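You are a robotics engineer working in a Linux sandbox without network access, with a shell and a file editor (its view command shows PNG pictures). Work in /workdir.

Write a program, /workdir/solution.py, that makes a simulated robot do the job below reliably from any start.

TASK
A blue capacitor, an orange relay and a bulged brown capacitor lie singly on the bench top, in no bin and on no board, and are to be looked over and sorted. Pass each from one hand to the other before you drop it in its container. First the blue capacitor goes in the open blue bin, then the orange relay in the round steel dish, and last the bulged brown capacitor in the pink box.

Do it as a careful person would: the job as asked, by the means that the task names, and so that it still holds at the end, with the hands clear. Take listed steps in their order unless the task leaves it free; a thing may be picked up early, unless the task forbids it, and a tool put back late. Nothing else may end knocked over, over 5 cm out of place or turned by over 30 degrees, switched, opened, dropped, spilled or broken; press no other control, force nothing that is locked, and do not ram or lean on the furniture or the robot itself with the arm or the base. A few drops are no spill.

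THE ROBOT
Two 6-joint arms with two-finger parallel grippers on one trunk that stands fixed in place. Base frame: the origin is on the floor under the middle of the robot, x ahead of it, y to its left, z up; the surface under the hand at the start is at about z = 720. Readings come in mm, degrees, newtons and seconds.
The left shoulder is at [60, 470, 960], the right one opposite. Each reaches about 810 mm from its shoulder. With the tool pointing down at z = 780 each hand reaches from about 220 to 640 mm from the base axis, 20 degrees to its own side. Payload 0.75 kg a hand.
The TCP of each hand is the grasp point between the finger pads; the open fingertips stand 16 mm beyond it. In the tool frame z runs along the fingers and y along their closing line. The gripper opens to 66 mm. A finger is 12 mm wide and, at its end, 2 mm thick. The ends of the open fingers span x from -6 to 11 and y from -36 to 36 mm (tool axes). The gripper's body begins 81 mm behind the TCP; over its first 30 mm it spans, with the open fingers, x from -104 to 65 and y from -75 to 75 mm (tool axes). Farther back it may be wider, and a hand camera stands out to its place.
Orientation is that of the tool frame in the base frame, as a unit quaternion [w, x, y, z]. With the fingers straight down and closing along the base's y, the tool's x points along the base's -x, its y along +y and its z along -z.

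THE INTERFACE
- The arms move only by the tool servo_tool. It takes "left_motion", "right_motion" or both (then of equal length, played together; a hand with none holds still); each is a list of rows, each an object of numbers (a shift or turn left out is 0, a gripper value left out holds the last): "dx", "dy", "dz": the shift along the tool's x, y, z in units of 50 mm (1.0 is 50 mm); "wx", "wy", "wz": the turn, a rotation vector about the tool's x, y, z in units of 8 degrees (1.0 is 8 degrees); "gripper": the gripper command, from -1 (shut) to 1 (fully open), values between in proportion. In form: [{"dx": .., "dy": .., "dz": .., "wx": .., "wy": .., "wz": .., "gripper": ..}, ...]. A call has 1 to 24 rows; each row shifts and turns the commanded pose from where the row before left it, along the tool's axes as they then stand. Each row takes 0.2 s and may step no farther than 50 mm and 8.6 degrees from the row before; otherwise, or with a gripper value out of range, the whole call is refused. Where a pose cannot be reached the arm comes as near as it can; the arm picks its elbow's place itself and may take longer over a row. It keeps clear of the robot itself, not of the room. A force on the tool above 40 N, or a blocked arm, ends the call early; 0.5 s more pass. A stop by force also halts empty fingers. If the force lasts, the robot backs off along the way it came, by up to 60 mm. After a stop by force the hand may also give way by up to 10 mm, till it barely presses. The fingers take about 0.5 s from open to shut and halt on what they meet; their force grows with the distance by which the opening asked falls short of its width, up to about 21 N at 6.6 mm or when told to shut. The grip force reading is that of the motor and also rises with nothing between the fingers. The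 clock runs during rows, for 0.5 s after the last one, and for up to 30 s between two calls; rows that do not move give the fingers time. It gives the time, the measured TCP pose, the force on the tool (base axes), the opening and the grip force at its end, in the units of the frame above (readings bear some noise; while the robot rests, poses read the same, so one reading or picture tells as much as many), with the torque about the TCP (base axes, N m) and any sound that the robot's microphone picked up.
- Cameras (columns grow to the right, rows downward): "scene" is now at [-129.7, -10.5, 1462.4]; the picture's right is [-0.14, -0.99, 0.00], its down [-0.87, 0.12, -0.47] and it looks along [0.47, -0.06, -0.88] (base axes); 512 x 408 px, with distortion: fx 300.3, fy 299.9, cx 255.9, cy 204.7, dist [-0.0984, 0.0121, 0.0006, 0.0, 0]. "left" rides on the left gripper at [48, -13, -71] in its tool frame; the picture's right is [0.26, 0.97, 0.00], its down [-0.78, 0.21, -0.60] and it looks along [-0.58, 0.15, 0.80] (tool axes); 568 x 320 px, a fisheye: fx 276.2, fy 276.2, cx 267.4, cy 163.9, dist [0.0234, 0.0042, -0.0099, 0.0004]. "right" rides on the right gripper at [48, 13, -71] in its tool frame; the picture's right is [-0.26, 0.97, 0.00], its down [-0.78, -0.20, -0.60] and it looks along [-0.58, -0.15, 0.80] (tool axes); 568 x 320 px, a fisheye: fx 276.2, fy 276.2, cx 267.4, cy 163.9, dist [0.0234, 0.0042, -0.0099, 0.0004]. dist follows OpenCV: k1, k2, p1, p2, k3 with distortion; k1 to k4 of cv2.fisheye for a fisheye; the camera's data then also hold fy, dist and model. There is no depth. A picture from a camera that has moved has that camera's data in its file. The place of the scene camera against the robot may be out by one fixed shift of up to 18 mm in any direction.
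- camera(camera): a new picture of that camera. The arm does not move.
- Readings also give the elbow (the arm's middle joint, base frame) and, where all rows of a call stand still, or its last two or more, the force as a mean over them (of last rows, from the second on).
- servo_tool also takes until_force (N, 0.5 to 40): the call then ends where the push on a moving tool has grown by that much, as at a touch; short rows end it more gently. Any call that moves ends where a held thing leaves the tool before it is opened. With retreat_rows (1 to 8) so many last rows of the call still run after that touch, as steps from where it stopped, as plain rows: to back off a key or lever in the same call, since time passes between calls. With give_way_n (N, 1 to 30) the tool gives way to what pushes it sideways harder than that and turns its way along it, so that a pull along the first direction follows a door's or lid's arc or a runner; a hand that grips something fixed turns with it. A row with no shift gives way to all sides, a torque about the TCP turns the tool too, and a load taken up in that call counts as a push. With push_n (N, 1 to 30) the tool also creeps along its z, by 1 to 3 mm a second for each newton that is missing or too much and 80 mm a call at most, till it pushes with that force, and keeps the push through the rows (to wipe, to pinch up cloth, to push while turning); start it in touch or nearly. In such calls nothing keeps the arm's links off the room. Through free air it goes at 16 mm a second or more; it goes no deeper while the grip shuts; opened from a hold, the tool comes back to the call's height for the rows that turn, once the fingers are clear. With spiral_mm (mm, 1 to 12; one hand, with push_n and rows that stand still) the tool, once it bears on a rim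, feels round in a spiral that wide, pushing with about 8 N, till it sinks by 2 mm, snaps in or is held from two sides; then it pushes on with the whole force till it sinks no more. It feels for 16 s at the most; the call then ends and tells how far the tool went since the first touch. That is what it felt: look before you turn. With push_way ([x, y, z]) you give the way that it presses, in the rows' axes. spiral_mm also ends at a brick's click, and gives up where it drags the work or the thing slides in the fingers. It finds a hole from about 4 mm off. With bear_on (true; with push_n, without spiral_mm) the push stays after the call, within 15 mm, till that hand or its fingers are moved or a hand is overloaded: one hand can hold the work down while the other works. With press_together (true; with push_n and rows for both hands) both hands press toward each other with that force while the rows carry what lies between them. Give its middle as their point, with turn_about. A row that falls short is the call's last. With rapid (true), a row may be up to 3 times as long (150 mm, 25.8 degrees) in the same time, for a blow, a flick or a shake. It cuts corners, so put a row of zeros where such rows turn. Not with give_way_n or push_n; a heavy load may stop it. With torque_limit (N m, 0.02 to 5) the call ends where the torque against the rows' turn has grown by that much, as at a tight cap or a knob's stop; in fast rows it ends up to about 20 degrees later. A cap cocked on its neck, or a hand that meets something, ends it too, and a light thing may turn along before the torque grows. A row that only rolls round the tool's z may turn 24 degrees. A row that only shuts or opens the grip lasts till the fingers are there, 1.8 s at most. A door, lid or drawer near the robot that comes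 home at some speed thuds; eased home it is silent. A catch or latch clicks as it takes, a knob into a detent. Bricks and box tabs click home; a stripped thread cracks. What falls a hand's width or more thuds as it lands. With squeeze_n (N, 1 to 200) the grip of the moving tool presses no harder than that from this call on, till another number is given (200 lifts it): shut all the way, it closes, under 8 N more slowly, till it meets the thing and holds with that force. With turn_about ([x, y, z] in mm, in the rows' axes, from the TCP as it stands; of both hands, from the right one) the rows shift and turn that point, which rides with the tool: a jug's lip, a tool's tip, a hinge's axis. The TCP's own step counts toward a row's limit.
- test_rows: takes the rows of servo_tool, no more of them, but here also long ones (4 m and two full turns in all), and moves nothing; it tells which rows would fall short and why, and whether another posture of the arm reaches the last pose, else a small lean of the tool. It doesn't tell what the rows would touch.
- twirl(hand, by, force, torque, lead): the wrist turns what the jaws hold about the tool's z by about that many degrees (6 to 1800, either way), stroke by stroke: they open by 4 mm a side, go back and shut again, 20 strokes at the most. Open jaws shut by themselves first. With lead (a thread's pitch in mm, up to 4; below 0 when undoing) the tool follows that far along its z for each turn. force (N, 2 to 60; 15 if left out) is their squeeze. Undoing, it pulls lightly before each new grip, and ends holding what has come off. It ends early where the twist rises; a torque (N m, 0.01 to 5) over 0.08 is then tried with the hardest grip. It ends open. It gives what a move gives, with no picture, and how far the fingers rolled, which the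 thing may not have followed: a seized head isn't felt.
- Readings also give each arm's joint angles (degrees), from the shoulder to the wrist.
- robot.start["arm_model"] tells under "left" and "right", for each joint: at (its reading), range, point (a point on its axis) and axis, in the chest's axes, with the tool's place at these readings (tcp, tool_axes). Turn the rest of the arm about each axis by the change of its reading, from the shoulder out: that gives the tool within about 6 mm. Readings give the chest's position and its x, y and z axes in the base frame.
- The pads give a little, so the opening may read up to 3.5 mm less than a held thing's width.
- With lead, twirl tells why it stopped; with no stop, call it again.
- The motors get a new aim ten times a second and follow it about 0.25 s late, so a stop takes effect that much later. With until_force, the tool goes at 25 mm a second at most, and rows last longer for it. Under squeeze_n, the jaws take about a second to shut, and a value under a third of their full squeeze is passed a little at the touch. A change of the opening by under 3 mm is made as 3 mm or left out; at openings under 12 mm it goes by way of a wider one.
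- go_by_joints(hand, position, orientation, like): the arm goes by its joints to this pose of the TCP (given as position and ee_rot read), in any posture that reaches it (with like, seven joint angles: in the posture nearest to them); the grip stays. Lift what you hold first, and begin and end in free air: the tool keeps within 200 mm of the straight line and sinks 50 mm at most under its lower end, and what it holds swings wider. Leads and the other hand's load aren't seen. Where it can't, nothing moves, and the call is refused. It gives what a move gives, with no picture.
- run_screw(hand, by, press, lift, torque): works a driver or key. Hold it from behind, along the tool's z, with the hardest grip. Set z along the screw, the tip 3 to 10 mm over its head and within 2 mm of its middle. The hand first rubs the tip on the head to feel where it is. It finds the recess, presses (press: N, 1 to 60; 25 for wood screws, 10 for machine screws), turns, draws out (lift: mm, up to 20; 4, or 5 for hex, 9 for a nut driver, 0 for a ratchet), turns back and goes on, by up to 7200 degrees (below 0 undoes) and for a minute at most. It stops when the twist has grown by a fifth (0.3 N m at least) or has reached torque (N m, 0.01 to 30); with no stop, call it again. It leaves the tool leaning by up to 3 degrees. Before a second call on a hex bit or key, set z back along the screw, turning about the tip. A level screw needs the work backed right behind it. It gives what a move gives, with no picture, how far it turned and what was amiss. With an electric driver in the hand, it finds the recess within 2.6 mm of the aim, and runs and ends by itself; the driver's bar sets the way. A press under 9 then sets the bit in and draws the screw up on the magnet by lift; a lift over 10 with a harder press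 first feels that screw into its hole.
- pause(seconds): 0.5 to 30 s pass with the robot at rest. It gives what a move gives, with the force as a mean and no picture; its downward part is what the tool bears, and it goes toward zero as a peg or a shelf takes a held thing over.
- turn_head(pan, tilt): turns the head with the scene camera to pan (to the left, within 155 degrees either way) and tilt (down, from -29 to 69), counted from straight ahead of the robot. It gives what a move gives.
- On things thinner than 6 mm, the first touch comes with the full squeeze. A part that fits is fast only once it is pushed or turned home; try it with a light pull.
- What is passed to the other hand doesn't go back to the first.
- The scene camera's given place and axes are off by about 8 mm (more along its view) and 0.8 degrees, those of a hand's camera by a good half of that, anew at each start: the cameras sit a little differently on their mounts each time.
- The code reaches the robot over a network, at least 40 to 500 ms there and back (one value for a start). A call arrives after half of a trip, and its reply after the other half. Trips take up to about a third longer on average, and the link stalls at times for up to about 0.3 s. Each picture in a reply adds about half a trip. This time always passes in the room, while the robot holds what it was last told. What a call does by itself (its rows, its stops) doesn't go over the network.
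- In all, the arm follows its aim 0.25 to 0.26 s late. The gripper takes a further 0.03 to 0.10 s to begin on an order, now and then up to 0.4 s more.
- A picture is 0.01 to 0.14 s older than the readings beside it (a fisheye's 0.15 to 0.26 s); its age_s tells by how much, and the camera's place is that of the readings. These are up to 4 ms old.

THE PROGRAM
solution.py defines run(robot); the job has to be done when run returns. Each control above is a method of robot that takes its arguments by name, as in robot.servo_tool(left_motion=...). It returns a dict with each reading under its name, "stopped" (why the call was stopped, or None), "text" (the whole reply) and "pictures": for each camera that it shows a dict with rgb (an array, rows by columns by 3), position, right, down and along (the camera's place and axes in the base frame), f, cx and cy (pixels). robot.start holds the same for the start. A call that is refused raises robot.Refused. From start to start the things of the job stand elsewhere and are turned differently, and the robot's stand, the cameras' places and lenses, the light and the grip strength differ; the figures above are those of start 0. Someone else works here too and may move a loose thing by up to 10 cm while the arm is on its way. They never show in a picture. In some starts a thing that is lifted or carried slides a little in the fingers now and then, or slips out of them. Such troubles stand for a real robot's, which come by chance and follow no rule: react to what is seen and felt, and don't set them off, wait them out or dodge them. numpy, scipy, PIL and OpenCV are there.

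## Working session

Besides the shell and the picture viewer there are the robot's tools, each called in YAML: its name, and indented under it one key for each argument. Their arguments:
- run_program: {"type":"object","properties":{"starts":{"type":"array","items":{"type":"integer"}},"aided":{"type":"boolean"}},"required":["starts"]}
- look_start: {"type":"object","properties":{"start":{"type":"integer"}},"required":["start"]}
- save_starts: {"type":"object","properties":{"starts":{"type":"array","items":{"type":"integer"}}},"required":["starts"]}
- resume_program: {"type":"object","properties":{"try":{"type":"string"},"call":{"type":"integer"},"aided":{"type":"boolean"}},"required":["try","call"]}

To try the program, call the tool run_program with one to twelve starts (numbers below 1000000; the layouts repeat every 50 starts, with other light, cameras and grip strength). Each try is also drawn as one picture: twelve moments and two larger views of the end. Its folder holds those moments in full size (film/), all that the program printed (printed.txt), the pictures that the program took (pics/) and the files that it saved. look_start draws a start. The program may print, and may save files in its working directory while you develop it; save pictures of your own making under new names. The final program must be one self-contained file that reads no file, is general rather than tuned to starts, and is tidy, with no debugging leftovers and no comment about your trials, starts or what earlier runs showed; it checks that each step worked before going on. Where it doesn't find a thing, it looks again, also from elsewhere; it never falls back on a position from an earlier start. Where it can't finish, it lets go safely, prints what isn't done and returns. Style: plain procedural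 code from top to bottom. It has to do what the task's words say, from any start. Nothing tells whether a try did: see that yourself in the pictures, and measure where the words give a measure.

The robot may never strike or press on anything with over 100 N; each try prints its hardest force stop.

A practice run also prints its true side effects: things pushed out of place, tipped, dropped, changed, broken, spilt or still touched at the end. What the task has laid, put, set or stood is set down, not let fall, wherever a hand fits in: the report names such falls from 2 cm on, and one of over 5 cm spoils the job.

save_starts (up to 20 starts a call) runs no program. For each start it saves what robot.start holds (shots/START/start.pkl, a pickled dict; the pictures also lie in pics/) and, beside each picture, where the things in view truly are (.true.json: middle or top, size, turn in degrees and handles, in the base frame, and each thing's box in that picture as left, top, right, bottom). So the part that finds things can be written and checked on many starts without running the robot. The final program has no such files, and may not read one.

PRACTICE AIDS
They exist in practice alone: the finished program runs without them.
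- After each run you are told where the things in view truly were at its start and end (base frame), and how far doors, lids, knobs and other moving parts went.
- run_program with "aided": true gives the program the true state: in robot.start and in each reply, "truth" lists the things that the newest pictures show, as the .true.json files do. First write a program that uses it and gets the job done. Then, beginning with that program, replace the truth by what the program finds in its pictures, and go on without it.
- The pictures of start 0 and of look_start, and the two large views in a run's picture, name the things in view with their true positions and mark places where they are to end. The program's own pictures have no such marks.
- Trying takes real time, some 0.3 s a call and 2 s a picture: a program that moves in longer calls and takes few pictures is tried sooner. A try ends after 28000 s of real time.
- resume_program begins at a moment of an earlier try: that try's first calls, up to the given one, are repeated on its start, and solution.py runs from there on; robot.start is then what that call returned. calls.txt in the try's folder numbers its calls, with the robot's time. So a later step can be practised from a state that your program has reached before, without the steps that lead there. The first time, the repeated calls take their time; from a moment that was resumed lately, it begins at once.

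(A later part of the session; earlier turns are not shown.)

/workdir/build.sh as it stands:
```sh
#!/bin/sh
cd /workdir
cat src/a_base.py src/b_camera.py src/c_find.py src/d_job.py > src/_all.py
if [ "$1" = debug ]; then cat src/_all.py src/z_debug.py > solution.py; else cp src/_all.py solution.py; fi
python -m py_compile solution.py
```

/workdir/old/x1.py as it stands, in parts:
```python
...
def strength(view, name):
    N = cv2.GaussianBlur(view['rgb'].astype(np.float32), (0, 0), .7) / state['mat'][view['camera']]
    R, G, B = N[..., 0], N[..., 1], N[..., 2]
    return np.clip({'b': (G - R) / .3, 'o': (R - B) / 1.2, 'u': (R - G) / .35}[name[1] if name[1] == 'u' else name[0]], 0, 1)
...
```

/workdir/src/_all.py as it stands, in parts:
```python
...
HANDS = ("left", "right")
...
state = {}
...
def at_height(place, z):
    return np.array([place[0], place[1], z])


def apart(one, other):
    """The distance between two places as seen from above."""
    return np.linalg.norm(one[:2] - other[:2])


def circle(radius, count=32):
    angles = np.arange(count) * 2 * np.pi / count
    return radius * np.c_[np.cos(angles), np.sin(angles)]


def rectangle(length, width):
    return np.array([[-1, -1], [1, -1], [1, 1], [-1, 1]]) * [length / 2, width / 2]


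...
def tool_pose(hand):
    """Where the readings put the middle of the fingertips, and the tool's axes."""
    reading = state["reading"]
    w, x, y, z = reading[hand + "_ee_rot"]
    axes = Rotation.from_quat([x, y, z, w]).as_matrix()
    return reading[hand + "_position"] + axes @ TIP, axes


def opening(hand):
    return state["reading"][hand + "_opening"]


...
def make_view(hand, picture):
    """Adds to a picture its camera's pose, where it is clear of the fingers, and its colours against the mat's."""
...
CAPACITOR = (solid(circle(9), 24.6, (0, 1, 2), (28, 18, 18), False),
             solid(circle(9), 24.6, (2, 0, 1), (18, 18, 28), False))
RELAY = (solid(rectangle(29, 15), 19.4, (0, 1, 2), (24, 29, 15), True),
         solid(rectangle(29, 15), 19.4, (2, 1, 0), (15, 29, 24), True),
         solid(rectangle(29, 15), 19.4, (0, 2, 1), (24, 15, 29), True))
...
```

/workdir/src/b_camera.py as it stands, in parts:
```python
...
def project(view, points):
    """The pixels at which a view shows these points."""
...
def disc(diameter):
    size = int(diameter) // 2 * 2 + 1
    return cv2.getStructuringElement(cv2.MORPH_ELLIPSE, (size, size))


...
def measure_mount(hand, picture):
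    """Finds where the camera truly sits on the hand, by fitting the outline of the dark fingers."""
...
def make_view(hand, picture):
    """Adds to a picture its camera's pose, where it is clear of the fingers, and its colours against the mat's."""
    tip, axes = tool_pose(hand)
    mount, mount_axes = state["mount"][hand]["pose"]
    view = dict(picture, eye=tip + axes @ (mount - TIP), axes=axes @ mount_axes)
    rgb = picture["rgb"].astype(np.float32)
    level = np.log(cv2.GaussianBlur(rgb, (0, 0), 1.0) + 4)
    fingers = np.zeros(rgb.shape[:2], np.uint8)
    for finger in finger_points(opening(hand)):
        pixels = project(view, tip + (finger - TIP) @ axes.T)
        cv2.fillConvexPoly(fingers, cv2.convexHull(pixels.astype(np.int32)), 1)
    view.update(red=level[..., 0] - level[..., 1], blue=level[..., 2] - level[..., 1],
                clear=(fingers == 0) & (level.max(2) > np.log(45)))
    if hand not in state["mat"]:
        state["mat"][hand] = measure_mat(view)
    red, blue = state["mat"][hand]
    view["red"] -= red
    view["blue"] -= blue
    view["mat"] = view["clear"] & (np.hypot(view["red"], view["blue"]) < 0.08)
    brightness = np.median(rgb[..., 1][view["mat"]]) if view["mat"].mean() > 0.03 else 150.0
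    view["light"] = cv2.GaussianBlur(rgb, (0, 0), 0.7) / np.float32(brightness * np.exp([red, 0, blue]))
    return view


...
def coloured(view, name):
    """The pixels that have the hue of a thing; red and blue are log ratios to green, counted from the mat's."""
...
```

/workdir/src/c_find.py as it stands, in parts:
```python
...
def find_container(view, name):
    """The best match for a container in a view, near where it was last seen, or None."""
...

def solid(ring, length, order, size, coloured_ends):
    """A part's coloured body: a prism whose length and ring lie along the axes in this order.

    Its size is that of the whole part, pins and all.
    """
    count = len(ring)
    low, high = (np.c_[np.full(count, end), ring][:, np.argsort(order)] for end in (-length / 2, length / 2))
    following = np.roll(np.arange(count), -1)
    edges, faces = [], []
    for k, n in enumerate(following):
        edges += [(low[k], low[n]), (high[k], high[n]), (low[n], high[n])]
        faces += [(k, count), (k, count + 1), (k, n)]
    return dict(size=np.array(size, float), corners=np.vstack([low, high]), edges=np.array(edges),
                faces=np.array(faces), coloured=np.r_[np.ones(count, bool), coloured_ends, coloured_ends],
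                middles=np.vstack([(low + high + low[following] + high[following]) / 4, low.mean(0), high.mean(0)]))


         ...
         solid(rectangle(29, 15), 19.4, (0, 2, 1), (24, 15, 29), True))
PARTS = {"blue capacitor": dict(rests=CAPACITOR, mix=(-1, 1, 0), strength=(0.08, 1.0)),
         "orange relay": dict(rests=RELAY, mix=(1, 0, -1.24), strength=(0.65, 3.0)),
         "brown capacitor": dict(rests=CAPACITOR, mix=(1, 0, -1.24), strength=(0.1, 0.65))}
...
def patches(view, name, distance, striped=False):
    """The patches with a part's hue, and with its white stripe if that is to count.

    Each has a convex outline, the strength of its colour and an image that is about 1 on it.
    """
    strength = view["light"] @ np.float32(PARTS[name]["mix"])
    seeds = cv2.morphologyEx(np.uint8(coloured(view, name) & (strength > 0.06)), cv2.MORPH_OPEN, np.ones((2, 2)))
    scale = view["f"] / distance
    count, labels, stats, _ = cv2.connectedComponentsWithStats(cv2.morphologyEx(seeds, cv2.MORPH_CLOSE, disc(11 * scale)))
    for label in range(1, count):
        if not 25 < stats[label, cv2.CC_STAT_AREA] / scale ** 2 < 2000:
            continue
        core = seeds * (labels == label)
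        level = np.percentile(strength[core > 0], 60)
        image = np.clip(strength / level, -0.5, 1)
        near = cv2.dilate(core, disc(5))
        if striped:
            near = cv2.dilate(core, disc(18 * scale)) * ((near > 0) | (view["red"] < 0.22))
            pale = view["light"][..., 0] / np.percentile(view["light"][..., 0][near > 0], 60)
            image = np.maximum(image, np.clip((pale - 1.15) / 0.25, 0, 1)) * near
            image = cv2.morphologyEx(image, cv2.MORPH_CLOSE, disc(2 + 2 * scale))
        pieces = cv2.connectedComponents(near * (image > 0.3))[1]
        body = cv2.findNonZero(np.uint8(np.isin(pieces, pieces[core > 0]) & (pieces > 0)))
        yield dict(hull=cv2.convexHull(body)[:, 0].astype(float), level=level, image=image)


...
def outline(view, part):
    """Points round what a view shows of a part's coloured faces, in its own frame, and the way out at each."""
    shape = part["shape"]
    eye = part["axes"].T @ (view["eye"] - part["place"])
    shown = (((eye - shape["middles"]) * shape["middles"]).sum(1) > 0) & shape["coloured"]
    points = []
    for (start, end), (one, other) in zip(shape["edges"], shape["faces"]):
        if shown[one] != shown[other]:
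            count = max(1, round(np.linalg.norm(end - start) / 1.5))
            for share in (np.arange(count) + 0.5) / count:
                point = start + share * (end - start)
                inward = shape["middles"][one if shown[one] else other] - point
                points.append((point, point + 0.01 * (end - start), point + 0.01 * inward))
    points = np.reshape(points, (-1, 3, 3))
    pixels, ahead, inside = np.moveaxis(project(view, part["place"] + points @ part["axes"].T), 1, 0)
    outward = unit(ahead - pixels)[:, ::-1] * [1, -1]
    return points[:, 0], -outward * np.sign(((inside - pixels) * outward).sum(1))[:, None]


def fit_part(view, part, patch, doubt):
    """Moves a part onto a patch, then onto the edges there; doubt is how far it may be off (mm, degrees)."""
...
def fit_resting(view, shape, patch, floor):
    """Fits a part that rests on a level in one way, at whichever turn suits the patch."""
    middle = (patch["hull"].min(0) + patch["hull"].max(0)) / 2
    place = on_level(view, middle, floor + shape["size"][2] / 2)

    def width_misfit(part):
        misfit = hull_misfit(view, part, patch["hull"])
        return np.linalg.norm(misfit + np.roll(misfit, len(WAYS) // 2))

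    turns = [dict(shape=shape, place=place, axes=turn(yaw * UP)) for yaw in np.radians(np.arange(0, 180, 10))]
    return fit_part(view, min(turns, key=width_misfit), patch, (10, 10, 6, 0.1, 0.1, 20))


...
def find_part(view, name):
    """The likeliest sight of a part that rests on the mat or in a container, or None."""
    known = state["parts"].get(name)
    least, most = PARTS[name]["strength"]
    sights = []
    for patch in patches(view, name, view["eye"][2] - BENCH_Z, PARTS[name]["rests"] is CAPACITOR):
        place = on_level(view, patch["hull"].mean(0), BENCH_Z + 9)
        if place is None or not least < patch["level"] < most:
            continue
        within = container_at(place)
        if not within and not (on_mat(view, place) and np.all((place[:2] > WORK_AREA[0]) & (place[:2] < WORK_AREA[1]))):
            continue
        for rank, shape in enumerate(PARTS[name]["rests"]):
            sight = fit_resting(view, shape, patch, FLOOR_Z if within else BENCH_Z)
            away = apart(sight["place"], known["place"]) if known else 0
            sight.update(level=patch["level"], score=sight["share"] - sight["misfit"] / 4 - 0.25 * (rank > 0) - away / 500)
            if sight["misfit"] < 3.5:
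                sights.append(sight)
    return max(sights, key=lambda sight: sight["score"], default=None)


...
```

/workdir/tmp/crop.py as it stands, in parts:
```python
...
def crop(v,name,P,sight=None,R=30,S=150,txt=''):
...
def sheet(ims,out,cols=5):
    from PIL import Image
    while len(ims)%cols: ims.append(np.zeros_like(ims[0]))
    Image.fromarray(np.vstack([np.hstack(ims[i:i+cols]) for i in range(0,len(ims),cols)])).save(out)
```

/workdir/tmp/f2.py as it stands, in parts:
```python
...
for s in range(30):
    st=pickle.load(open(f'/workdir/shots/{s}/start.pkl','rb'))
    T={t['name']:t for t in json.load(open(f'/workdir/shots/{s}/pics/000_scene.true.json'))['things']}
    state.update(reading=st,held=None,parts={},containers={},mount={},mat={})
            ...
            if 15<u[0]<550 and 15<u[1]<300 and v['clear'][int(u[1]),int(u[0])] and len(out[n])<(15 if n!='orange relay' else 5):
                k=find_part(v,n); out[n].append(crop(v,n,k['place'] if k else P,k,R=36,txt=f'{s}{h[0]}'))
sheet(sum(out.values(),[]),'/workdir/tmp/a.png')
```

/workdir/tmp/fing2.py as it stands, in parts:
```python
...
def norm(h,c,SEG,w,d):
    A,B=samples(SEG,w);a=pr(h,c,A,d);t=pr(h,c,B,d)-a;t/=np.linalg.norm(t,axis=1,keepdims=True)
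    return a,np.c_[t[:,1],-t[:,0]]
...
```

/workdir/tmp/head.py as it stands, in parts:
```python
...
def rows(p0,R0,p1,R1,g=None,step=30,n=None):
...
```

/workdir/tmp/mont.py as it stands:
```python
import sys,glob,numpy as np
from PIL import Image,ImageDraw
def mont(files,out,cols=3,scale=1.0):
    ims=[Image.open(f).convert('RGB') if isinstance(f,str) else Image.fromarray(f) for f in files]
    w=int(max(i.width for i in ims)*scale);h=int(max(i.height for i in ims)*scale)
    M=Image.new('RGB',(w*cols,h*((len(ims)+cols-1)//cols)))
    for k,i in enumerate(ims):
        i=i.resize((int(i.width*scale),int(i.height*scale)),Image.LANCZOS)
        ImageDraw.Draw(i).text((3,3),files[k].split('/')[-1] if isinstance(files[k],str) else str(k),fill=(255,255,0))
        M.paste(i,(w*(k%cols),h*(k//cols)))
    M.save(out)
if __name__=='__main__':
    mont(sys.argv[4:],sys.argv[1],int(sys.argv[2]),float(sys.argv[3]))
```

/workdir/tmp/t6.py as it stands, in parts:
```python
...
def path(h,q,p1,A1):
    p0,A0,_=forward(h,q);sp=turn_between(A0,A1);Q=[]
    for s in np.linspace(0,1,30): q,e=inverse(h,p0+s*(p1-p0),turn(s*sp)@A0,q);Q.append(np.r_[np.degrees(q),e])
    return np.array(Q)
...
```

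View /workdir/tmp/a.png

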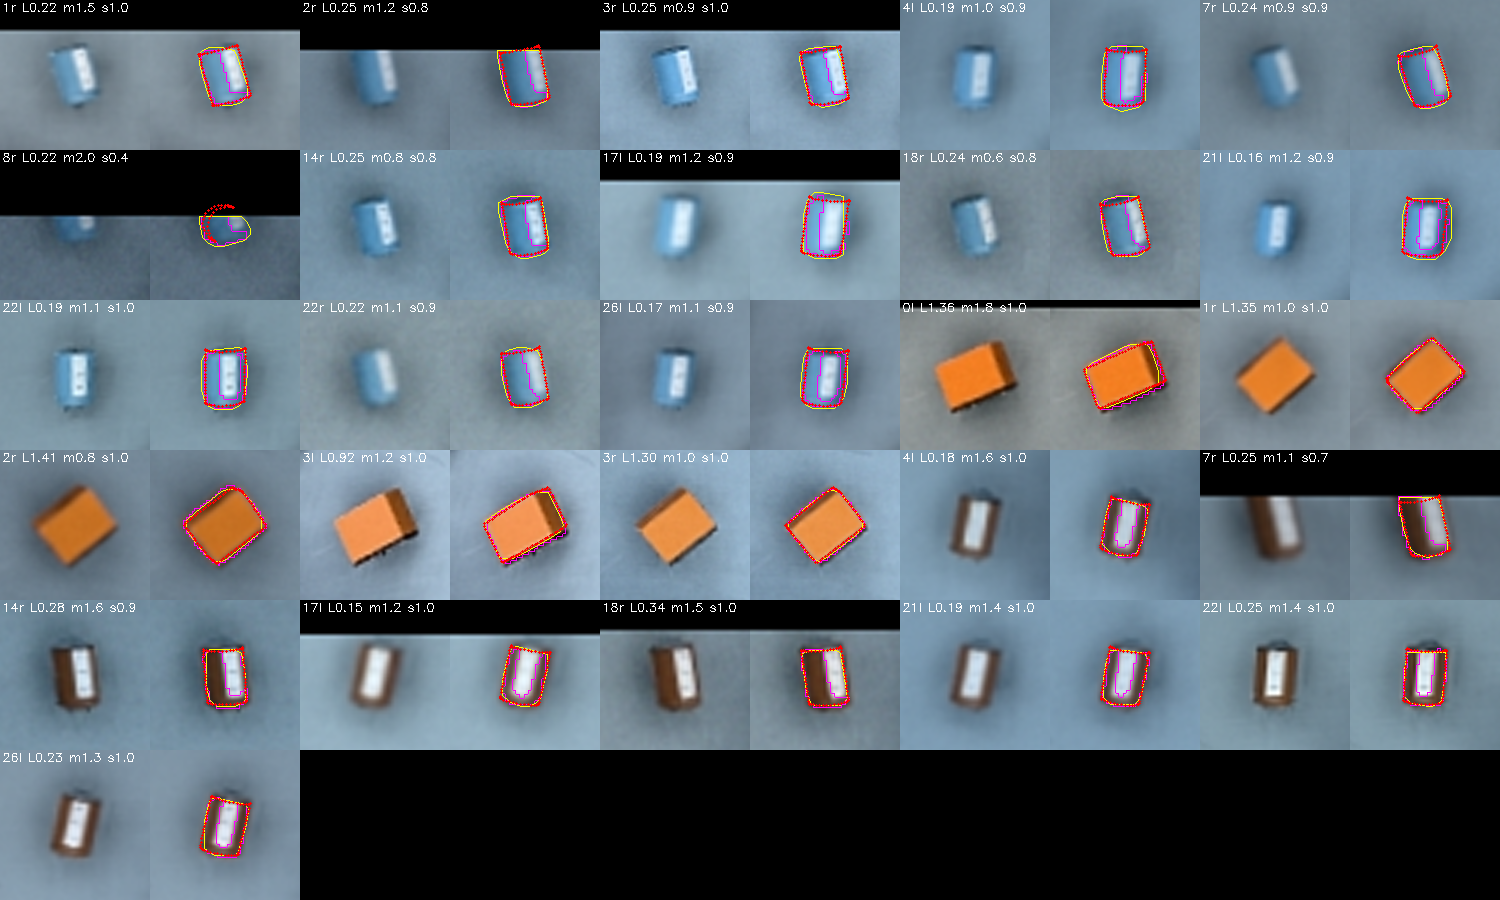

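run_program:
  starts: [3]

```text
start 3: the program ran to its end; ended at 815 s after 560 calls; force stops 0; side effects: none; picture: runs/008_start3/film.png
truly, at the start (base frame, mm): blue capacitor middle [326.0, -110.0, 729.0], turned -90.0 degrees; blue parts bin middle [341.0, 186.0, 745.0], turned -110.0 degrees; orange relay middle [370.0, -56.0, 727.0], turned -60.0 degrees; steel dish middle [471.0, -65.0, 745.0], turned -6.0 degrees; bulged brown capacitor middle [306.0, 0.0, 729.0], turned -90.0 degrees; pink antistatic box middle [424.0, -191.0, 745.0], turned 178.0 degrees; parts scale tare button middle [554.0, 185.0, 739.0], slid to -0.0 (shut 0.0, open 2.0); board brush middle [560.0, 80.0, 736.0], turned 0.0 degrees; flux remover spray button middle [670.0, 85.0, 862.0], slid to -0.0 (shut 0.0, open 3.0); job card middle [590.0, -80.0, 720.0], turned -93.0 degrees; sponge middle [580.0, -260.0, 736.0]; flux remover can middle [670.0, 85.0, 785.0], turned -90.0 degrees; parts scale middle [640.0, 240.0, 729.0], turned -90.0 degrees
truly, at the end (base frame, mm): blue capacitor middle [326.0, -110.0, 729.0], turned -90.0 degrees; blue parts bin middle [341.0, 186.0, 745.0], turned -110.0 degrees; orange relay middle [370.0, -56.0, 727.0], turned -60.0 degrees; steel dish middle [471.0, -65.0, 745.0], turned -6.0 degrees; bulged brown capacitor middle [306.0, 0.0, 729.0], turned -90.0 degrees; pink antistatic box middle [424.0, -191.0, 745.0], turned 178.0 degrees; blue wiping cloth middle [482.0, -642.0, 801.0], its own corners [[360.0, -516.0, 801.0], [355.0, -755.0, 802.0], [597.0, -762.0, 801.0], [601.0, -523.0, 801.0]], 100% lying open; sponge middle [580.0, -260.0, 736.0]; parts scale tare button middle [554.0, 185.0, 739.0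], slid to -0.0 (shut 0.0, open 2.0); blue capacitor middle [587.0, 535.0, 742.0], turned -90.0 degrees; red control board middle [575.0, 560.0, 727.0], turned -90.0 degrees; parts scale middle [640.0, 240.0, 729.0], turned -90.0 degrees; top cabinet drawer middle [474.0, -640.0, 670.0], slid to 0.0 (shut 0.0, open 420.0); green start button middle [697.0, 390.0, 752.0], slid to -0.0 (shut 0.0, open 3.0); board brush middle [560.0, 80.0, 736.0], turned 0.0 degrees
truly, parts that move: parts scale tare button slides from 0 (shut) to 2 (open) mm: -0 at the start, -0 to -0 on the way, -0 at the end; flux remover spray button slides from 0 (shut) to 3 (open) mm: -0 at the start, -0 to -0 on the way, -0 at the end; green start button slides from 0 (shut) to 3 (open) mm: -0 at the start, -0 to -0 on the way, -0 at the end; top cabinet drawer slides from 0 (shut) to 420 (open) mm: 0 at the start, 0 to 0 on the way, 0 at the end; print button slides from 0 (shut) to 3 (open) mm: -0 at the start, -0 to -0 on the way, -0 at the end; label printer switch turns from 0 (shut) to 60 (open) degrees: 0 at the start, 0 to 0 on the way, 0 at the end
FAILED descend ['right', 'blue capacitor'] 27
FAILED descend ['right', 'blue capacitor'] 46
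FAILED descend ['right', 'blue capacitor'] 64
FAILED descend ['right', 'blue capacitor'] 80
FAILED pick ['right', 'blue capacitor'] 81
FAILED descend ['right', 'blue capacitor'] 104
FAILED descend ['right', 'blue capacitor'] 120
FAILED descend ['right', 'blue capacitor'] 134
FAILED descend ['right', 'blue capacitor'] 151
FAILED pick ['right', 'blue capacitor'] 152
FAILED descend ['right', 'blue capacitor'] 175
FAILED descend ['right', 'blue capacitor'] 193
FAILED descend ['right', 'blue capacitor'] 209
FAILED descend ['right', 'blue capacitor'] 225
FAILED pick ['right', 'blue capacitor'] 226
FAILED descend ['right', 'blue capacitor'] 254
FAILED descend ['right', 'blue capacitor'] 268
FAILED descend ['right', 'blue capacitor'] 287
FAILED descend ['right', 'blue capacitor'] 301
FAILED pick ['right', 'blue capacitor'] 302
FAILED descend ['right', 'blue capacitor'] 325
FAILED descend ['right', 'blue capacitor'] 343
FAILED descend ['right', 'blue capacitor'] 357
FAILED descend ['right', 'blue capacitor'] 373
FAILED pick ['right', 'blue capacitor'] 374
FAILED descend ['right', 'blue capacitor'] 401
FAILED descend ['right', 'blue capacitor'] 414
FAILED descend ['right', 'blue capacitor'] 430
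FAILED descend ['right', 'blue capacitor'] 447
FAILED pick ['right', 'blue capacitor'] 448
FAILED descend ['right', 'blue capacitor'] 472
FAILED descend ['right', 'blue capacitor'] 487
FAILED hover ['right', 'blue capacitor'] 489
FAILED pick ['right', 'blue capacitor'] 489
FAILED descend ['right', 'blue capacitor'] 512
FAILED descend ['right', 'blue capacitor'] 531
FAILED settle ['right'] 543
FAILED descend ['right', 'blue capacitor'] 543
FAILED descend ['right', 'blue capacitor'] 556
FAILED pick ['right', 'blue capacitor'] 557
Not done: the blue capacitor is not known to be in the blue bin.
Not done: the orange relay is not known to be in the steel dish.
Not done: the brown capacitor is not known to be in the pink box.
calls 560 t 814.5
```

```bash
cd /workdir; cat > tmp/lg.py <<'E'
import pickle,sys,glob,numpy as np,cv2
exec(open('/workdir/src/_all.py').read()); exec(open('/workdir/tmp/crop.py').read())
np.set_printoptions(precision=1,suppress=True,linewidth=190)
def load(run):
    L=pickle.load(open(glob.glob(f'/workdir/runs/{int(run):03d}_*/log.pkl')[0],'rb')); n=0
    st=L[0]['reply']; state['shoulder']={h:np.add(st['chest position'],st['arm_model'][h]['point'][1]) for h in HANDS}
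    for e in L:
        if e['call'] not in('note','start'): n+=1
        e['n']=n
    return L
def reshape(p):
    if not p: return p
    for s in CAPACITOR+RELAY:
        if np.array_equal(s['size'],p['shape']['size']): return dict(p,shape=s)
def view_of(e):
    state.update(reading=e['reading'],mount=dict(e['mount']),mat=dict(e['mat']),parts={k:reshape(p) for k,p in e['parts'].items()},containers=dict(e['containers']),held=reshape(e['held']))
    h=e['args']['camera']; return make_view(h,e['reply']['pictures'][h])
def yawof(A): return np.degrees(np.arctan2(A[1,0],A[0,0]))
def fmt(r):
    if isinstance(r,dict):
        if 'seen' in r: return f"{r['place'][:2]} y{np.degrees(r['yaw']):.0f} {r['score']:.2f}/{r['seen']:.2f}"
        if 'shape' in r: return f"{r['place']} y{yawof(r['axes']):.0f} {r['shape']['size'].astype(int)} s{r['share']:.2f} m{r['misfit']:.1f} L{r.get('level',0):.2f}"
        if 'quarter' in r: return f"q{r['quarter']} t{np.degrees(r['tilt']):.0f} w{r['width']:.0f}+{r['spare']} room{r['room']:.0f}"
    return str(r)
def show(L,a,b,only=None):
    for e in L:
        if not a<=e['n']<=b or e['call']=='start': continue
        if e['call']=='note':
            if e['name'] in('move','settle','park') and (e['result'] or e['name']=='park'): continue
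            if e['name'] in('find_part','find_container') and (not e['result'] or (only and e['args'][0] not in only)): continue
            print('     ',e['name'],[x for x in e['args'] if isinstance(x,str)],fmt(e['result']))
        elif e['call']=='camera': print(e['n'],'look',e['args']['camera'],e['stack'][-1:])
        else:
            h=e['args'].get('hand') or list(e['args'])[0].split('_')[0]; state['reading']=e['reply']; rows=e['args'].get(h+'_motion',[{}])
            print(e['n'],h[0],'grip' if 'gripper' in rows[0] else len(rows),tool_pose(h)[0],'o%.1f'%opening(h),np.array(e['reply'][h+'_wrist_force']).round().astype(int),[x for x in e['stack'] if x!='move'][-2:],e['reply']['stopped'] or '')
if __name__=='__main__':
    show(load(sys.argv[1]),int(sys.argv[2]),int(sys.argv[3]),sys.argv[4:] or None)
E
python tmp/lg.py 8 0 47
```

```text
1 l 8 [303.6 370.4 943.7] o66.0 [12 -6  1] ['park'] 
2 l 1 [302.  370.2 942.3] o66.0 [2 0 4] ['park'] 
3 r 8 [ 299.3 -367.3  945.2] o66.0 [11  6  2] ['park'] 
4 r 1 [ 301.3 -369.3  942.7] o66.0 [-2  0  4] ['park'] 
5 l 9 [251.9 111.2 938.3] o66.0 [-6 14 -3] [] 
6 look left []
      find_container ['blue bin'] [340. 176.] y69 0.81/0.84
      find_part ['blue capacitor'] [ 326.3 -122.7  730.2] y-0 [28 18 18] s0.80 m0.9 L0.14
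      find_part ['brown capacitor'] [311.3 -18.  710. ] y-0 [28 18 18] s0.92 m1.6 L0.24
7 l 9 [299.5 368.1 935.4] o66.0 [12 -6  0] ['park'] 
8 l 1 [299.9 368.9 935.4] o66.0 [ 5 -3 -3] ['park'] 
9 r 9 [ 251.3 -107.4  935. ] o66.0 [ -8 -14  -4] [] 
10 look right []
      find_container ['blue bin'] [344. 158.] y69 0.39/0.42
      find_container ['pink box'] [ 420. -204.] y-6 0.83/0.88
      find_part ['blue capacitor'] [ 321.6 -123.   728.2] y-2 [28 18 18] s0.82 m0.7 L0.22
      find_part ['orange relay'] [369.9 -71.1 721.4] y28 [24 29 15] s1.00 m1.0 L1.08
      find_part ['brown capacitor'] [318.   -2.1 688. ] y-3 [28 18 18] s0.97 m1.4 L0.27
      choose_grasp ['right', 'blue capacitor'] q0 t0 w18+18 room31
      choose_grasp ['left', 'blue capacitor'] q3 t-24 w28+18 room20
      choose_grasp ['right', 'blue capacitor'] q0 t0 w18+18 room31
11 r grip [ 251.4 -106.9  935.3] o66.0 [ -5 -11  -2] ['sort_part', 'pick'] 
      choose_grasp ['right', 'blue capacitor'] q0 t0 w18+18 room31
12 r 5 [ 321.  -119.   829.4] o66.0 [-1  0  6] ['pick', 'hover'] 
13 r 3 [ 320.  -129.6  793.7] o66.0 [2 2 6] ['pick', 'hover'] 
14 look right ['hover']
      find_container ['steel dish'] [470. -78.] y0 0.47/0.62
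      find_container ['pink box'] [ 420. -198.] y-6 0.63/0.67
      find_part ['blue capacitor'] [ 325.1 -117.3  725.9] y-2 [28 18 18] s0.84 m0.5 L0.25
      find_part ['brown capacitor'] [314.9  12.2 701. ] y178 [28 18 18] s0.75 m3.3 L0.30
      choose_grasp ['right', 'blue capacitor'] q0 t0 w18+18 room25
      hover ['right', 'blue capacitor'] q0 t0 w18+18 room25
15 r grip [ 319.5 -130.2  791.9] o36.0 [-3 -4  4] ['sort_part', 'pick'] 
16 r 3 [ 325.1 -115.8  776.6] o36.0 [ -8 -11   5] ['descend', 'settle'] 
17 r 2 [ 325.2 -117.4  772.8] o36.0 [0 1 5] ['descend', 'settle'] 
18 r 2 [ 325.3 -117.5  774.9] o36.0 [-11 -12   3] ['descend', 'settle'] 
19 look right ['descend']
      find_part ['blue capacitor'] [ 324.4 -116.3  728.7] y-1 [28 18 18] s0.76 m0.7 L0.25
20 r 4 [ 324.5 -118.2  741.7] o36.0 [3 3 5] ['descend', 'settle'] 
21 r 3 [ 323.6 -115.8  742.5] o36.0 [ 0 -2 -7] ['descend', 'settle'] 
22 r 2 [ 325.  -116.7  743.5] o36.0 [-2 -2 -8] ['descend', 'settle'] 
23 look right ['descend']
      find_part ['blue capacitor'] [ 325.2 -115.9  728.1] y-2 [28 18 18] s0.87 m0.6 L0.24
24 r 4 [ 326.7 -115.1  724.9] o36.0 [ -8 -11   7] ['descend', 'settle'] 
25 r 2 [ 327.9 -114.7  723. ] o36.0 [-3 -6  6] ['descend', 'settle'] 
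26 r 2 [ 325.3 -116.4  720.8] o35.8 [3 3 6] ['descend', 'settle'] 
27 look right ['descend']
      find_part ['blue capacitor'] [ 355.3 -103.8  767.3] y125 [28 18 18] s0.27 m1.5 L0.08
      descend ['right', 'blue capacitor'] False
28 r 8 [ 322.4 -116.   820.6] o36.0 [-1 -1 -9] ['sort_part', 'pick'] 
29 r grip [ 323.  -116.2  820.9] o66.0 [1 2 0] ['sort_part', 'pick'] 
      choose_grasp ['right', 'blue capacitor'] q2 t0 w18+18 room27
30 r 17 [ 354.3 -102.1  839.4] o66.0 [-11 -15   1] ['pick', 'hover'] 
31 look right ['hover']
      find_container ['blue bin'] [350. 158.] y66 0.49/0.56
      find_container ['steel dish'] [472. -76.] y0 0.69/0.83
      find_part ['blue capacitor'] [ 325.5 -116.8  728.6] y-1 [28 18 18] s0.90 m1.1 L0.22
      find_part ['orange relay'] [370.3 -63.4 723.4] y29 [24 29 15] s0.99 m1.3 L1.14
      find_part ['brown capacitor'] [304.1   3.8 713.2] y-4 [28 18 18] s0.88 m1.8 L0.25
      choose_grasp ['right', 'blue capacitor'] q0 t0 w18+18 room28
      choose_grasp ['right', 'blue capacitor'] q0 t0 w18+18 room28
32 r 17 [ 325.1 -117.9  794.5] o66.0 [5 5 5] ['pick', 'hover'] 
33 look right ['hover']
      find_container ['steel dish'] [470. -78.] y0 0.55/0.74
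      find_container ['pink box'] [ 420. -200.] y-6 0.53/0.55
      find_part ['blue capacitor'] [ 324.4 -117.3  727.6] y-1 [28 18 18] s0.71 m0.6 L0.26
      find_part ['orange relay'] [399.7 -62.8 680.9] y110 [24 29 15] s0.57 m2.1 L0.94
      choose_grasp ['right', 'blue capacitor'] q0 t0 w18+18 room29
      hover ['right', 'blue capacitor'] q0 t0 w18+18 room29
34 r grip [ 324.4 -117.7  793.9] o36.0 [4 4 5] ['sort_part', 'pick'] 
35 r 3 [ 323.4 -118.7  775.7] o36.0 [3 3 6] ['descend', 'settle'] 
36 r 2 [ 325.7 -116.1  777.2] o36.0 [ -8 -12   4] ['descend', 'settle'] 
37 r 2 [ 323.4 -118.9  775. ] o36.0 [2 2 5] ['descend', 'settle'] 
38 look right ['descend']
      find_part ['blue capacitor'] [ 324.5 -116.6  728.8] y-1 [28 18 18] s0.69 m0.6 L0.25
39 r 3 [ 326.5 -113.7  746.6] o36.0 [ -8 -12   5] ['descend', 'settle'] 
40 r 2 [ 323.4 -118.1  742.1] o36.0 [10 13 -8] ['descend', 'settle'] 
41 r 2 [ 324.2 -116.9  743.9] o36.0 [ -2  -2 -11] ['descend', 'settle'] 
42 look right ['descend']
      find_part ['blue capacitor'] [ 325. -116.  728.] y-2 [28 18 18] s0.85 m0.6 L0.24
43 r 4 [ 326.5 -113.7  725. ] o36.0 [-10 -11   5] ['descend', 'settle'] 
44 r 2 [ 324.  -118.   720.5] o35.8 [-3 -6  4] ['descend', 'settle'] 
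45 r 2 [ 324.4 -115.6  720.6] o36.2 [ -9 -11   7] ['descend', 'settle'] 
46 look right ['descend']
      find_part ['blue capacitor'] [ 353.  -101.6  768. ] y129 [28 18 18] s0.25 m1.6 L0.08
      descend ['right', 'blue capacitor'] False
47 r 8 [ 326.2 -113.9  822.2] o36.0 [ -2  -1 -10] ['sort_part', 'pick'] 
```

```bash
cd /workdir; cat > tmp/cv.py <<'E'
# usage: run name calls...  -> crops with refit
exec(open('/workdir/tmp/lg.py').read().split("if __name__")[0])
L=load(sys.argv[1]); name=[n for n in PARTS if n.startswith(sys.argv[2])][0]; ims=[]
for e in L:
    if e['call']=='camera' and str(e['n']) in sys.argv[3:]:
        v=view_of(e); P=state['parts'][name]['place']; k=find_part(v,name); print(e['n'],fmt(k))
        ims.append(crop(v,name,P,k,R=32,S=250,txt=str(e['n'])))
sheet(ims,'/workdir/tmp/a.png',3)
E
python tmp/cv.py 8 bl 14 19 23 27 42 46; python tmp/mont.py tmp/b.png 3 0.9 runs/008_start3/pics/0{06_left,10_right,14_right,23_right,27_right,31_right}.png
```

```text
14 [ 325.1 -117.3  725.9] y-2 [28 18 18] s0.84 m0.5 L0.25
19 [ 324.4 -116.3  728.7] y-1 [28 18 18] s0.76 m0.7 L0.25
23 [ 325.2 -115.9  728.1] y-2 [28 18 18] s0.87 m0.6 L0.24
27 [ 355.3 -103.8  767.3] y125 [28 18 18] s0.27 m1.5 L0.08
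42 [ 325. -116.  728.] y-2 [28 18 18] s0.85 m0.6 L0.24
46 [ 353.  -101.6  768. ] y129 [28 18 18] s0.25 m1.6 L0.08Traceback (most recent call last):
  File "/workdir/tmp/mont.py", line 13, in <module>
    mont(sys.argv[4:],sys.argv[1],int(sys.argv[2]),float(sys.argv[3]))
    ~~~~^^^^^^^^^^^^^^^^^^^^^^^^^^^^^^^^^^^^^^^^^^^^^^^^^^^^^^^^^^^^^^
  File "/workdir/tmp/mont.py", line 4, in mont
    ims=[Image.open(f).convert('RGB') if isinstance(f,str) else Image.fromarray(f) for f in files]
         ~~~~~~~~~~^^^
    fp = builtins.open(filename, "rb")
FileNotFoundError: [Errno 2] No such file or directory: 'runs/008_start3/pics/006_left.png'
```

View /workdir/tmp/a.png

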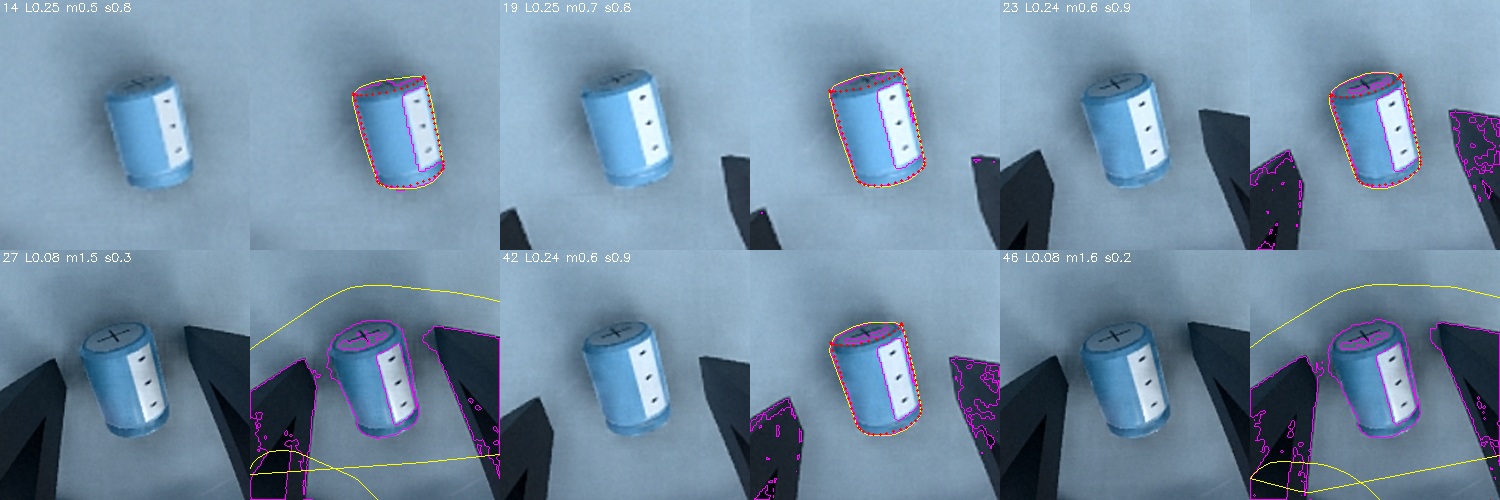

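View /workdir/tmp/b.png

```text
The path /workdir/tmp/b.png does not exist. Please provide a valid path.
```

```bash
cd /workdir; python - <<'E'
s=open('src/b_camera.py').read()
s=s.replace("""                clear=(fingers == 0) & (level.max(2) > np.log(45)))""","""                free=fingers == 0, clear=(fingers == 0) & (level.max(2) > np.log(45)))""")
open('src/b_camera.py','w').write(s)
s=open('src/c_find.py').read()
a=s.index('def solid'); b=s.index('PARTS = {')
s=s[:a]+'''def solid(ring, length, order, size):
    """A part's coloured body: a prism whose length and ring lie along the axes in this order.

    Its size is that of the whole part, pins and all.
    """
    count = len(ring)
    low, high = (np.c_[np.full(count, end), ring][:, np.argsort(order)] for end in (-length / 2, length / 2))
    following = np.roll(np.arange(count), -1)
    edges, faces = [], []
    for k, n in enumerate(following):
        edges += [(low[k], low[n]), (high[k], high[n]), (low[n], high[n])]
        faces += [(k, count), (k, count + 1), (k, n)]
    middles = np.vstack([(low + high + low[following] + high[following]) / 4, low.mean(0), high.mean(0)])
    return dict(size=np.array(size, float), corners=np.vstack([low, high]), middles=middles,
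                edges=np.array(edges), faces=np.array(faces))


# The ways in which each part can rest, the likeliest first; and the mix of red, green and blue that
# is strong on it, with the range of that strength on the bench.
CAPACITOR = (solid(circle(9), 24.0, (0, 1, 2), (28, 18, 18)),
             solid(circle(9), 24.0, (2, 0, 1), (18, 18, 28)))
RELAY = (solid(rectangle(29, 15), 19.4, (0, 1, 2), (24, 29, 15)),
         solid(rectangle(29, 15), 19.4, (2, 1, 0), (15, 29, 24)),
         solid(rectangle(29, 15), 19.4, (0, 2, 1), (24, 15, 29)))
'''+s[b:]
a=s.index('    strength = view["light"] @'); b=s.index('        image = np.clip(strength / level')
s=s[:a]+'''    strength = view["light"] @ np.float32(PARTS[name]["mix"])
    scale = view["f"] / distance
    seeds = np.where(coloured(view, name) & view["free"] & (strength > 0.06), strength, np.float32(0))
    seeds = cv2.morphologyEx(seeds, cv2.MORPH_OPEN, np.ones((2, 2)))
    seeds = np.uint8(seeds > 0.3 * cv2.dilate(seeds, np.ones((int(16 * scale) + 1,) * 2)))
    count, labels, stats, _ = cv2.connectedComponentsWithStats(cv2.morphologyEx(seeds, cv2.MORPH_CLOSE, disc(11 * scale)))
    for label in range(1, count):
        core = seeds * (labels == label)
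        if not (25 < stats[label, cv2.CC_STAT_AREA] / scale ** 2 < 2000 and core.any()):
            continue
        level = np.percentile(strength[core > 0], 60)
'''+s[b:]
s=s.replace('''        pieces = cv2.connectedComponents(near * (image > 0.3))[1]''','''        pieces = cv2.connectedComponents(near * view["free"] * (image > 0.35))[1]''')
s=s.replace('''(((eye - shape["middles"]) * shape["middles"]).sum(1) > 0) & shape["coloured"]''','''((eye - shape["middles"]) * shape["middles"]).sum(1) > 0''')
s=s.replace("Points round what a view shows of a part's coloured faces, in its own frame, and the way out at each.","Points round a part's silhouette, in its own frame, and the way out in the picture at each.")
s=s.replace('''    return fit_part(view, min(turns, key=width_misfit), patch, (10, 10, 6, 0.1, 0.1, 20))''','''    height_doubt = min(4, 4 * (120 / np.linalg.norm(place - view["eye"])) ** 1.5)
    return fit_part(view, min(turns, key=width_misfit), patch, (20, 20, height_doubt, 0.1, 0.1, 20))''')
s=s.replace('''            if sight["misfit"] < 3.5:
''','''            if sight["misfit"] < 3.5 and sight["share"] > 0.35 and abs(sight["place"][2] - place[2]) < 20:
''')
open('src/c_find.py','w').write(s)
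E
./build.sh debug
cat > tmp/pv.py <<'E'
# usage: run cols scale calls...  -> whole pictures
exec(open('/workdir/tmp/lg.py').read().split("if __name__")[0])
sys.path.insert(0,'/workdir/tmp'); from mont import mont
L=load(sys.argv[1]); ims=[]
for e in L:
    if e['call']=='camera' and (str(e['n']) in sys.argv[4:] or sys.argv[4]=='all'):
        im=list(e['reply']['pictures'].values())[0]['rgb'].copy(); cv2.putText(im,f"{e['n']} {e['args']['camera'][0]} {e['stack'][-1:]}",(20,18),0,.6,(255,255,0),2); ims.append(im)
mont(ims,'/workdir/tmp/b.png',int(sys.argv[2]),float(sys.argv[3]))
E
python tmp/cv.py 8 bl 14 19 23 27 42 46; python tmp/pv.py 8 3 0.85 6 10 14
```

```text
14 [ 328.6 -117.7  719.2] y-1 [28 18 18] s0.81 m0.9 L0.25
19 [ 326.4 -116.8  725. ] y-1 [28 18 18] s0.64 m0.3 L0.25
23 [ 326.2 -116.1  727.3] y-2 [28 18 18] s0.92 m0.3 L0.25
27 None
42 [ 325.9 -116.1  727.2] y-2 [28 18 18] s0.92 m0.2 L0.24
46 None
```

View /workdir/tmp/a.png

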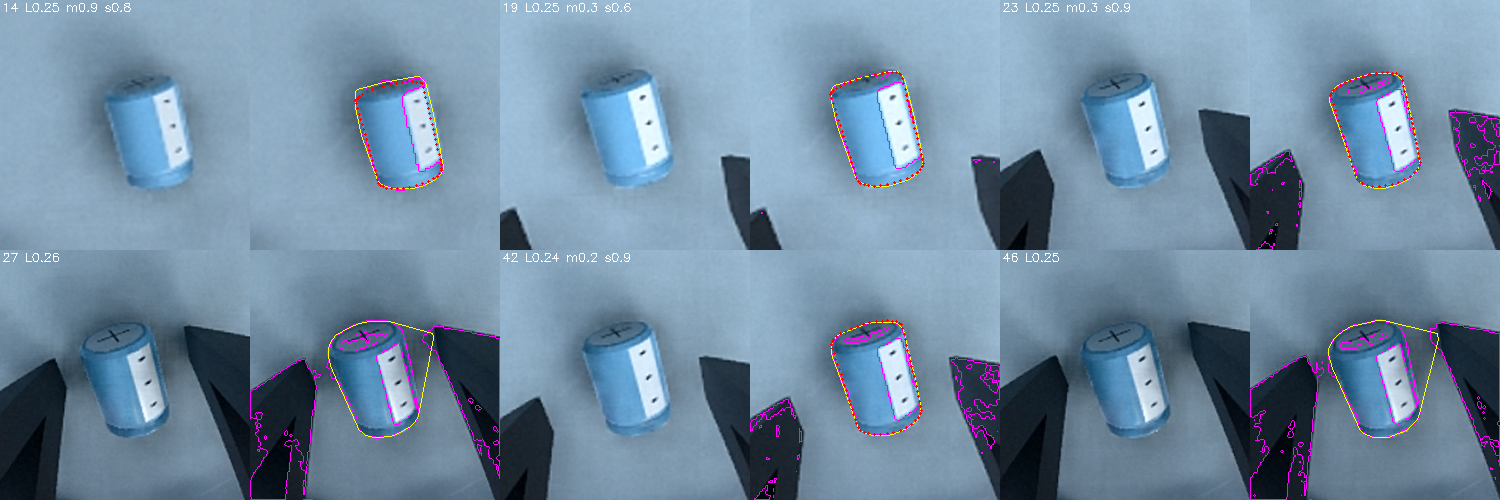

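View /workdir/tmp/b.png

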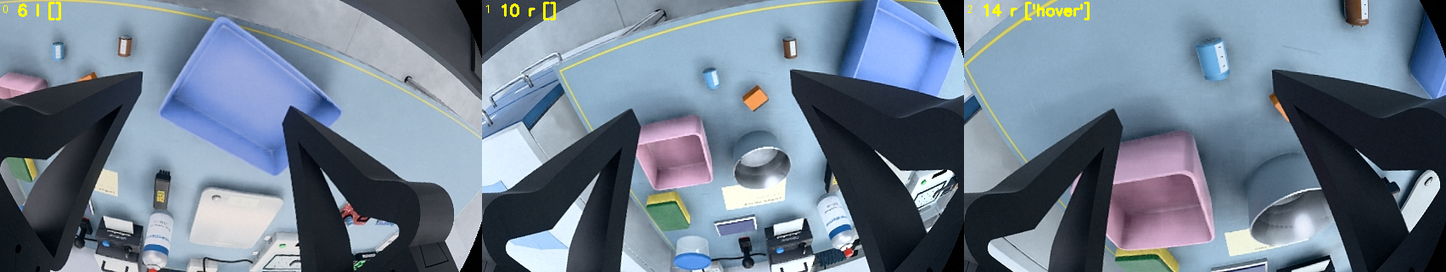

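```bash
cd /workdir; cat > tmp/f3.py <<'E'
exec(open('/workdir/tmp/lg.py').read().split("if __name__")[0])
import json
def dcrop(v,P,txt):
    u=project(v,P); r=75*v['f']/np.linalg.norm(P-v['eye']); S=125; k=S/(2*r); M=np.array([[k,0,S/2-k*u[0]],[0,k,S/2-k*u[1]]])
    f=lambda im: cv2.warpAffine(im,M,(S,S))
    t=v['red']-0.5*v['blue']
    ev=np.uint8(np.dstack([coloured(v,'steel dish')*255*v['clear'],np.clip(t/.25,0,1)*255,~v['clear']*255]))
    o=np.hstack([f(v['rgb']),f(ev)]); cv2.putText(o,txt,(2,11),0,.4,(255,255,0),1); return o
ims=[]
L=load(8)
for e in L:
    if e['call']=='camera' and e['n'] in (10,14,31):
        v=view_of(e); ims.append(dcrop(v,np.array([470,-76,770.]),str(e['n'])))
for s in range(30):
    st=pickle.load(open(f'/workdir/shots/{s}/start.pkl','rb'))
    T={t['name']:t for t in json.load(open(f'/workdir/shots/{s}/pics/000_scene.true.json'))['things']}
    state.update(reading=st,held=None,parts={},containers={},mount={},mat={})
    for h in HANDS:
        measure_mount(h,st['pictures'][h]); v=make_view(h,st['pictures'][h])
        if 'steel dish' not in T: continue
        P=at_height(T['steel dish']['centre'],770); u=project(v,P)
        if 15<u[0]<550 and 15<u[1]<300 and v['free'][int(u[1]),int(u[0])] and len(ims)<30:
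            k=find_container(v,'steel dish'); ims.append(dcrop(v,P,f'{s}{h[0]} '+(f"{k['score']:.2f}/{k['seen']:.2f} {apart(k['place'],P):.0f}" if k else '-')))
sheet(ims,'/workdir/tmp/a.png',6)
E
python tmp/f3.py
```

```text
(no output)
```

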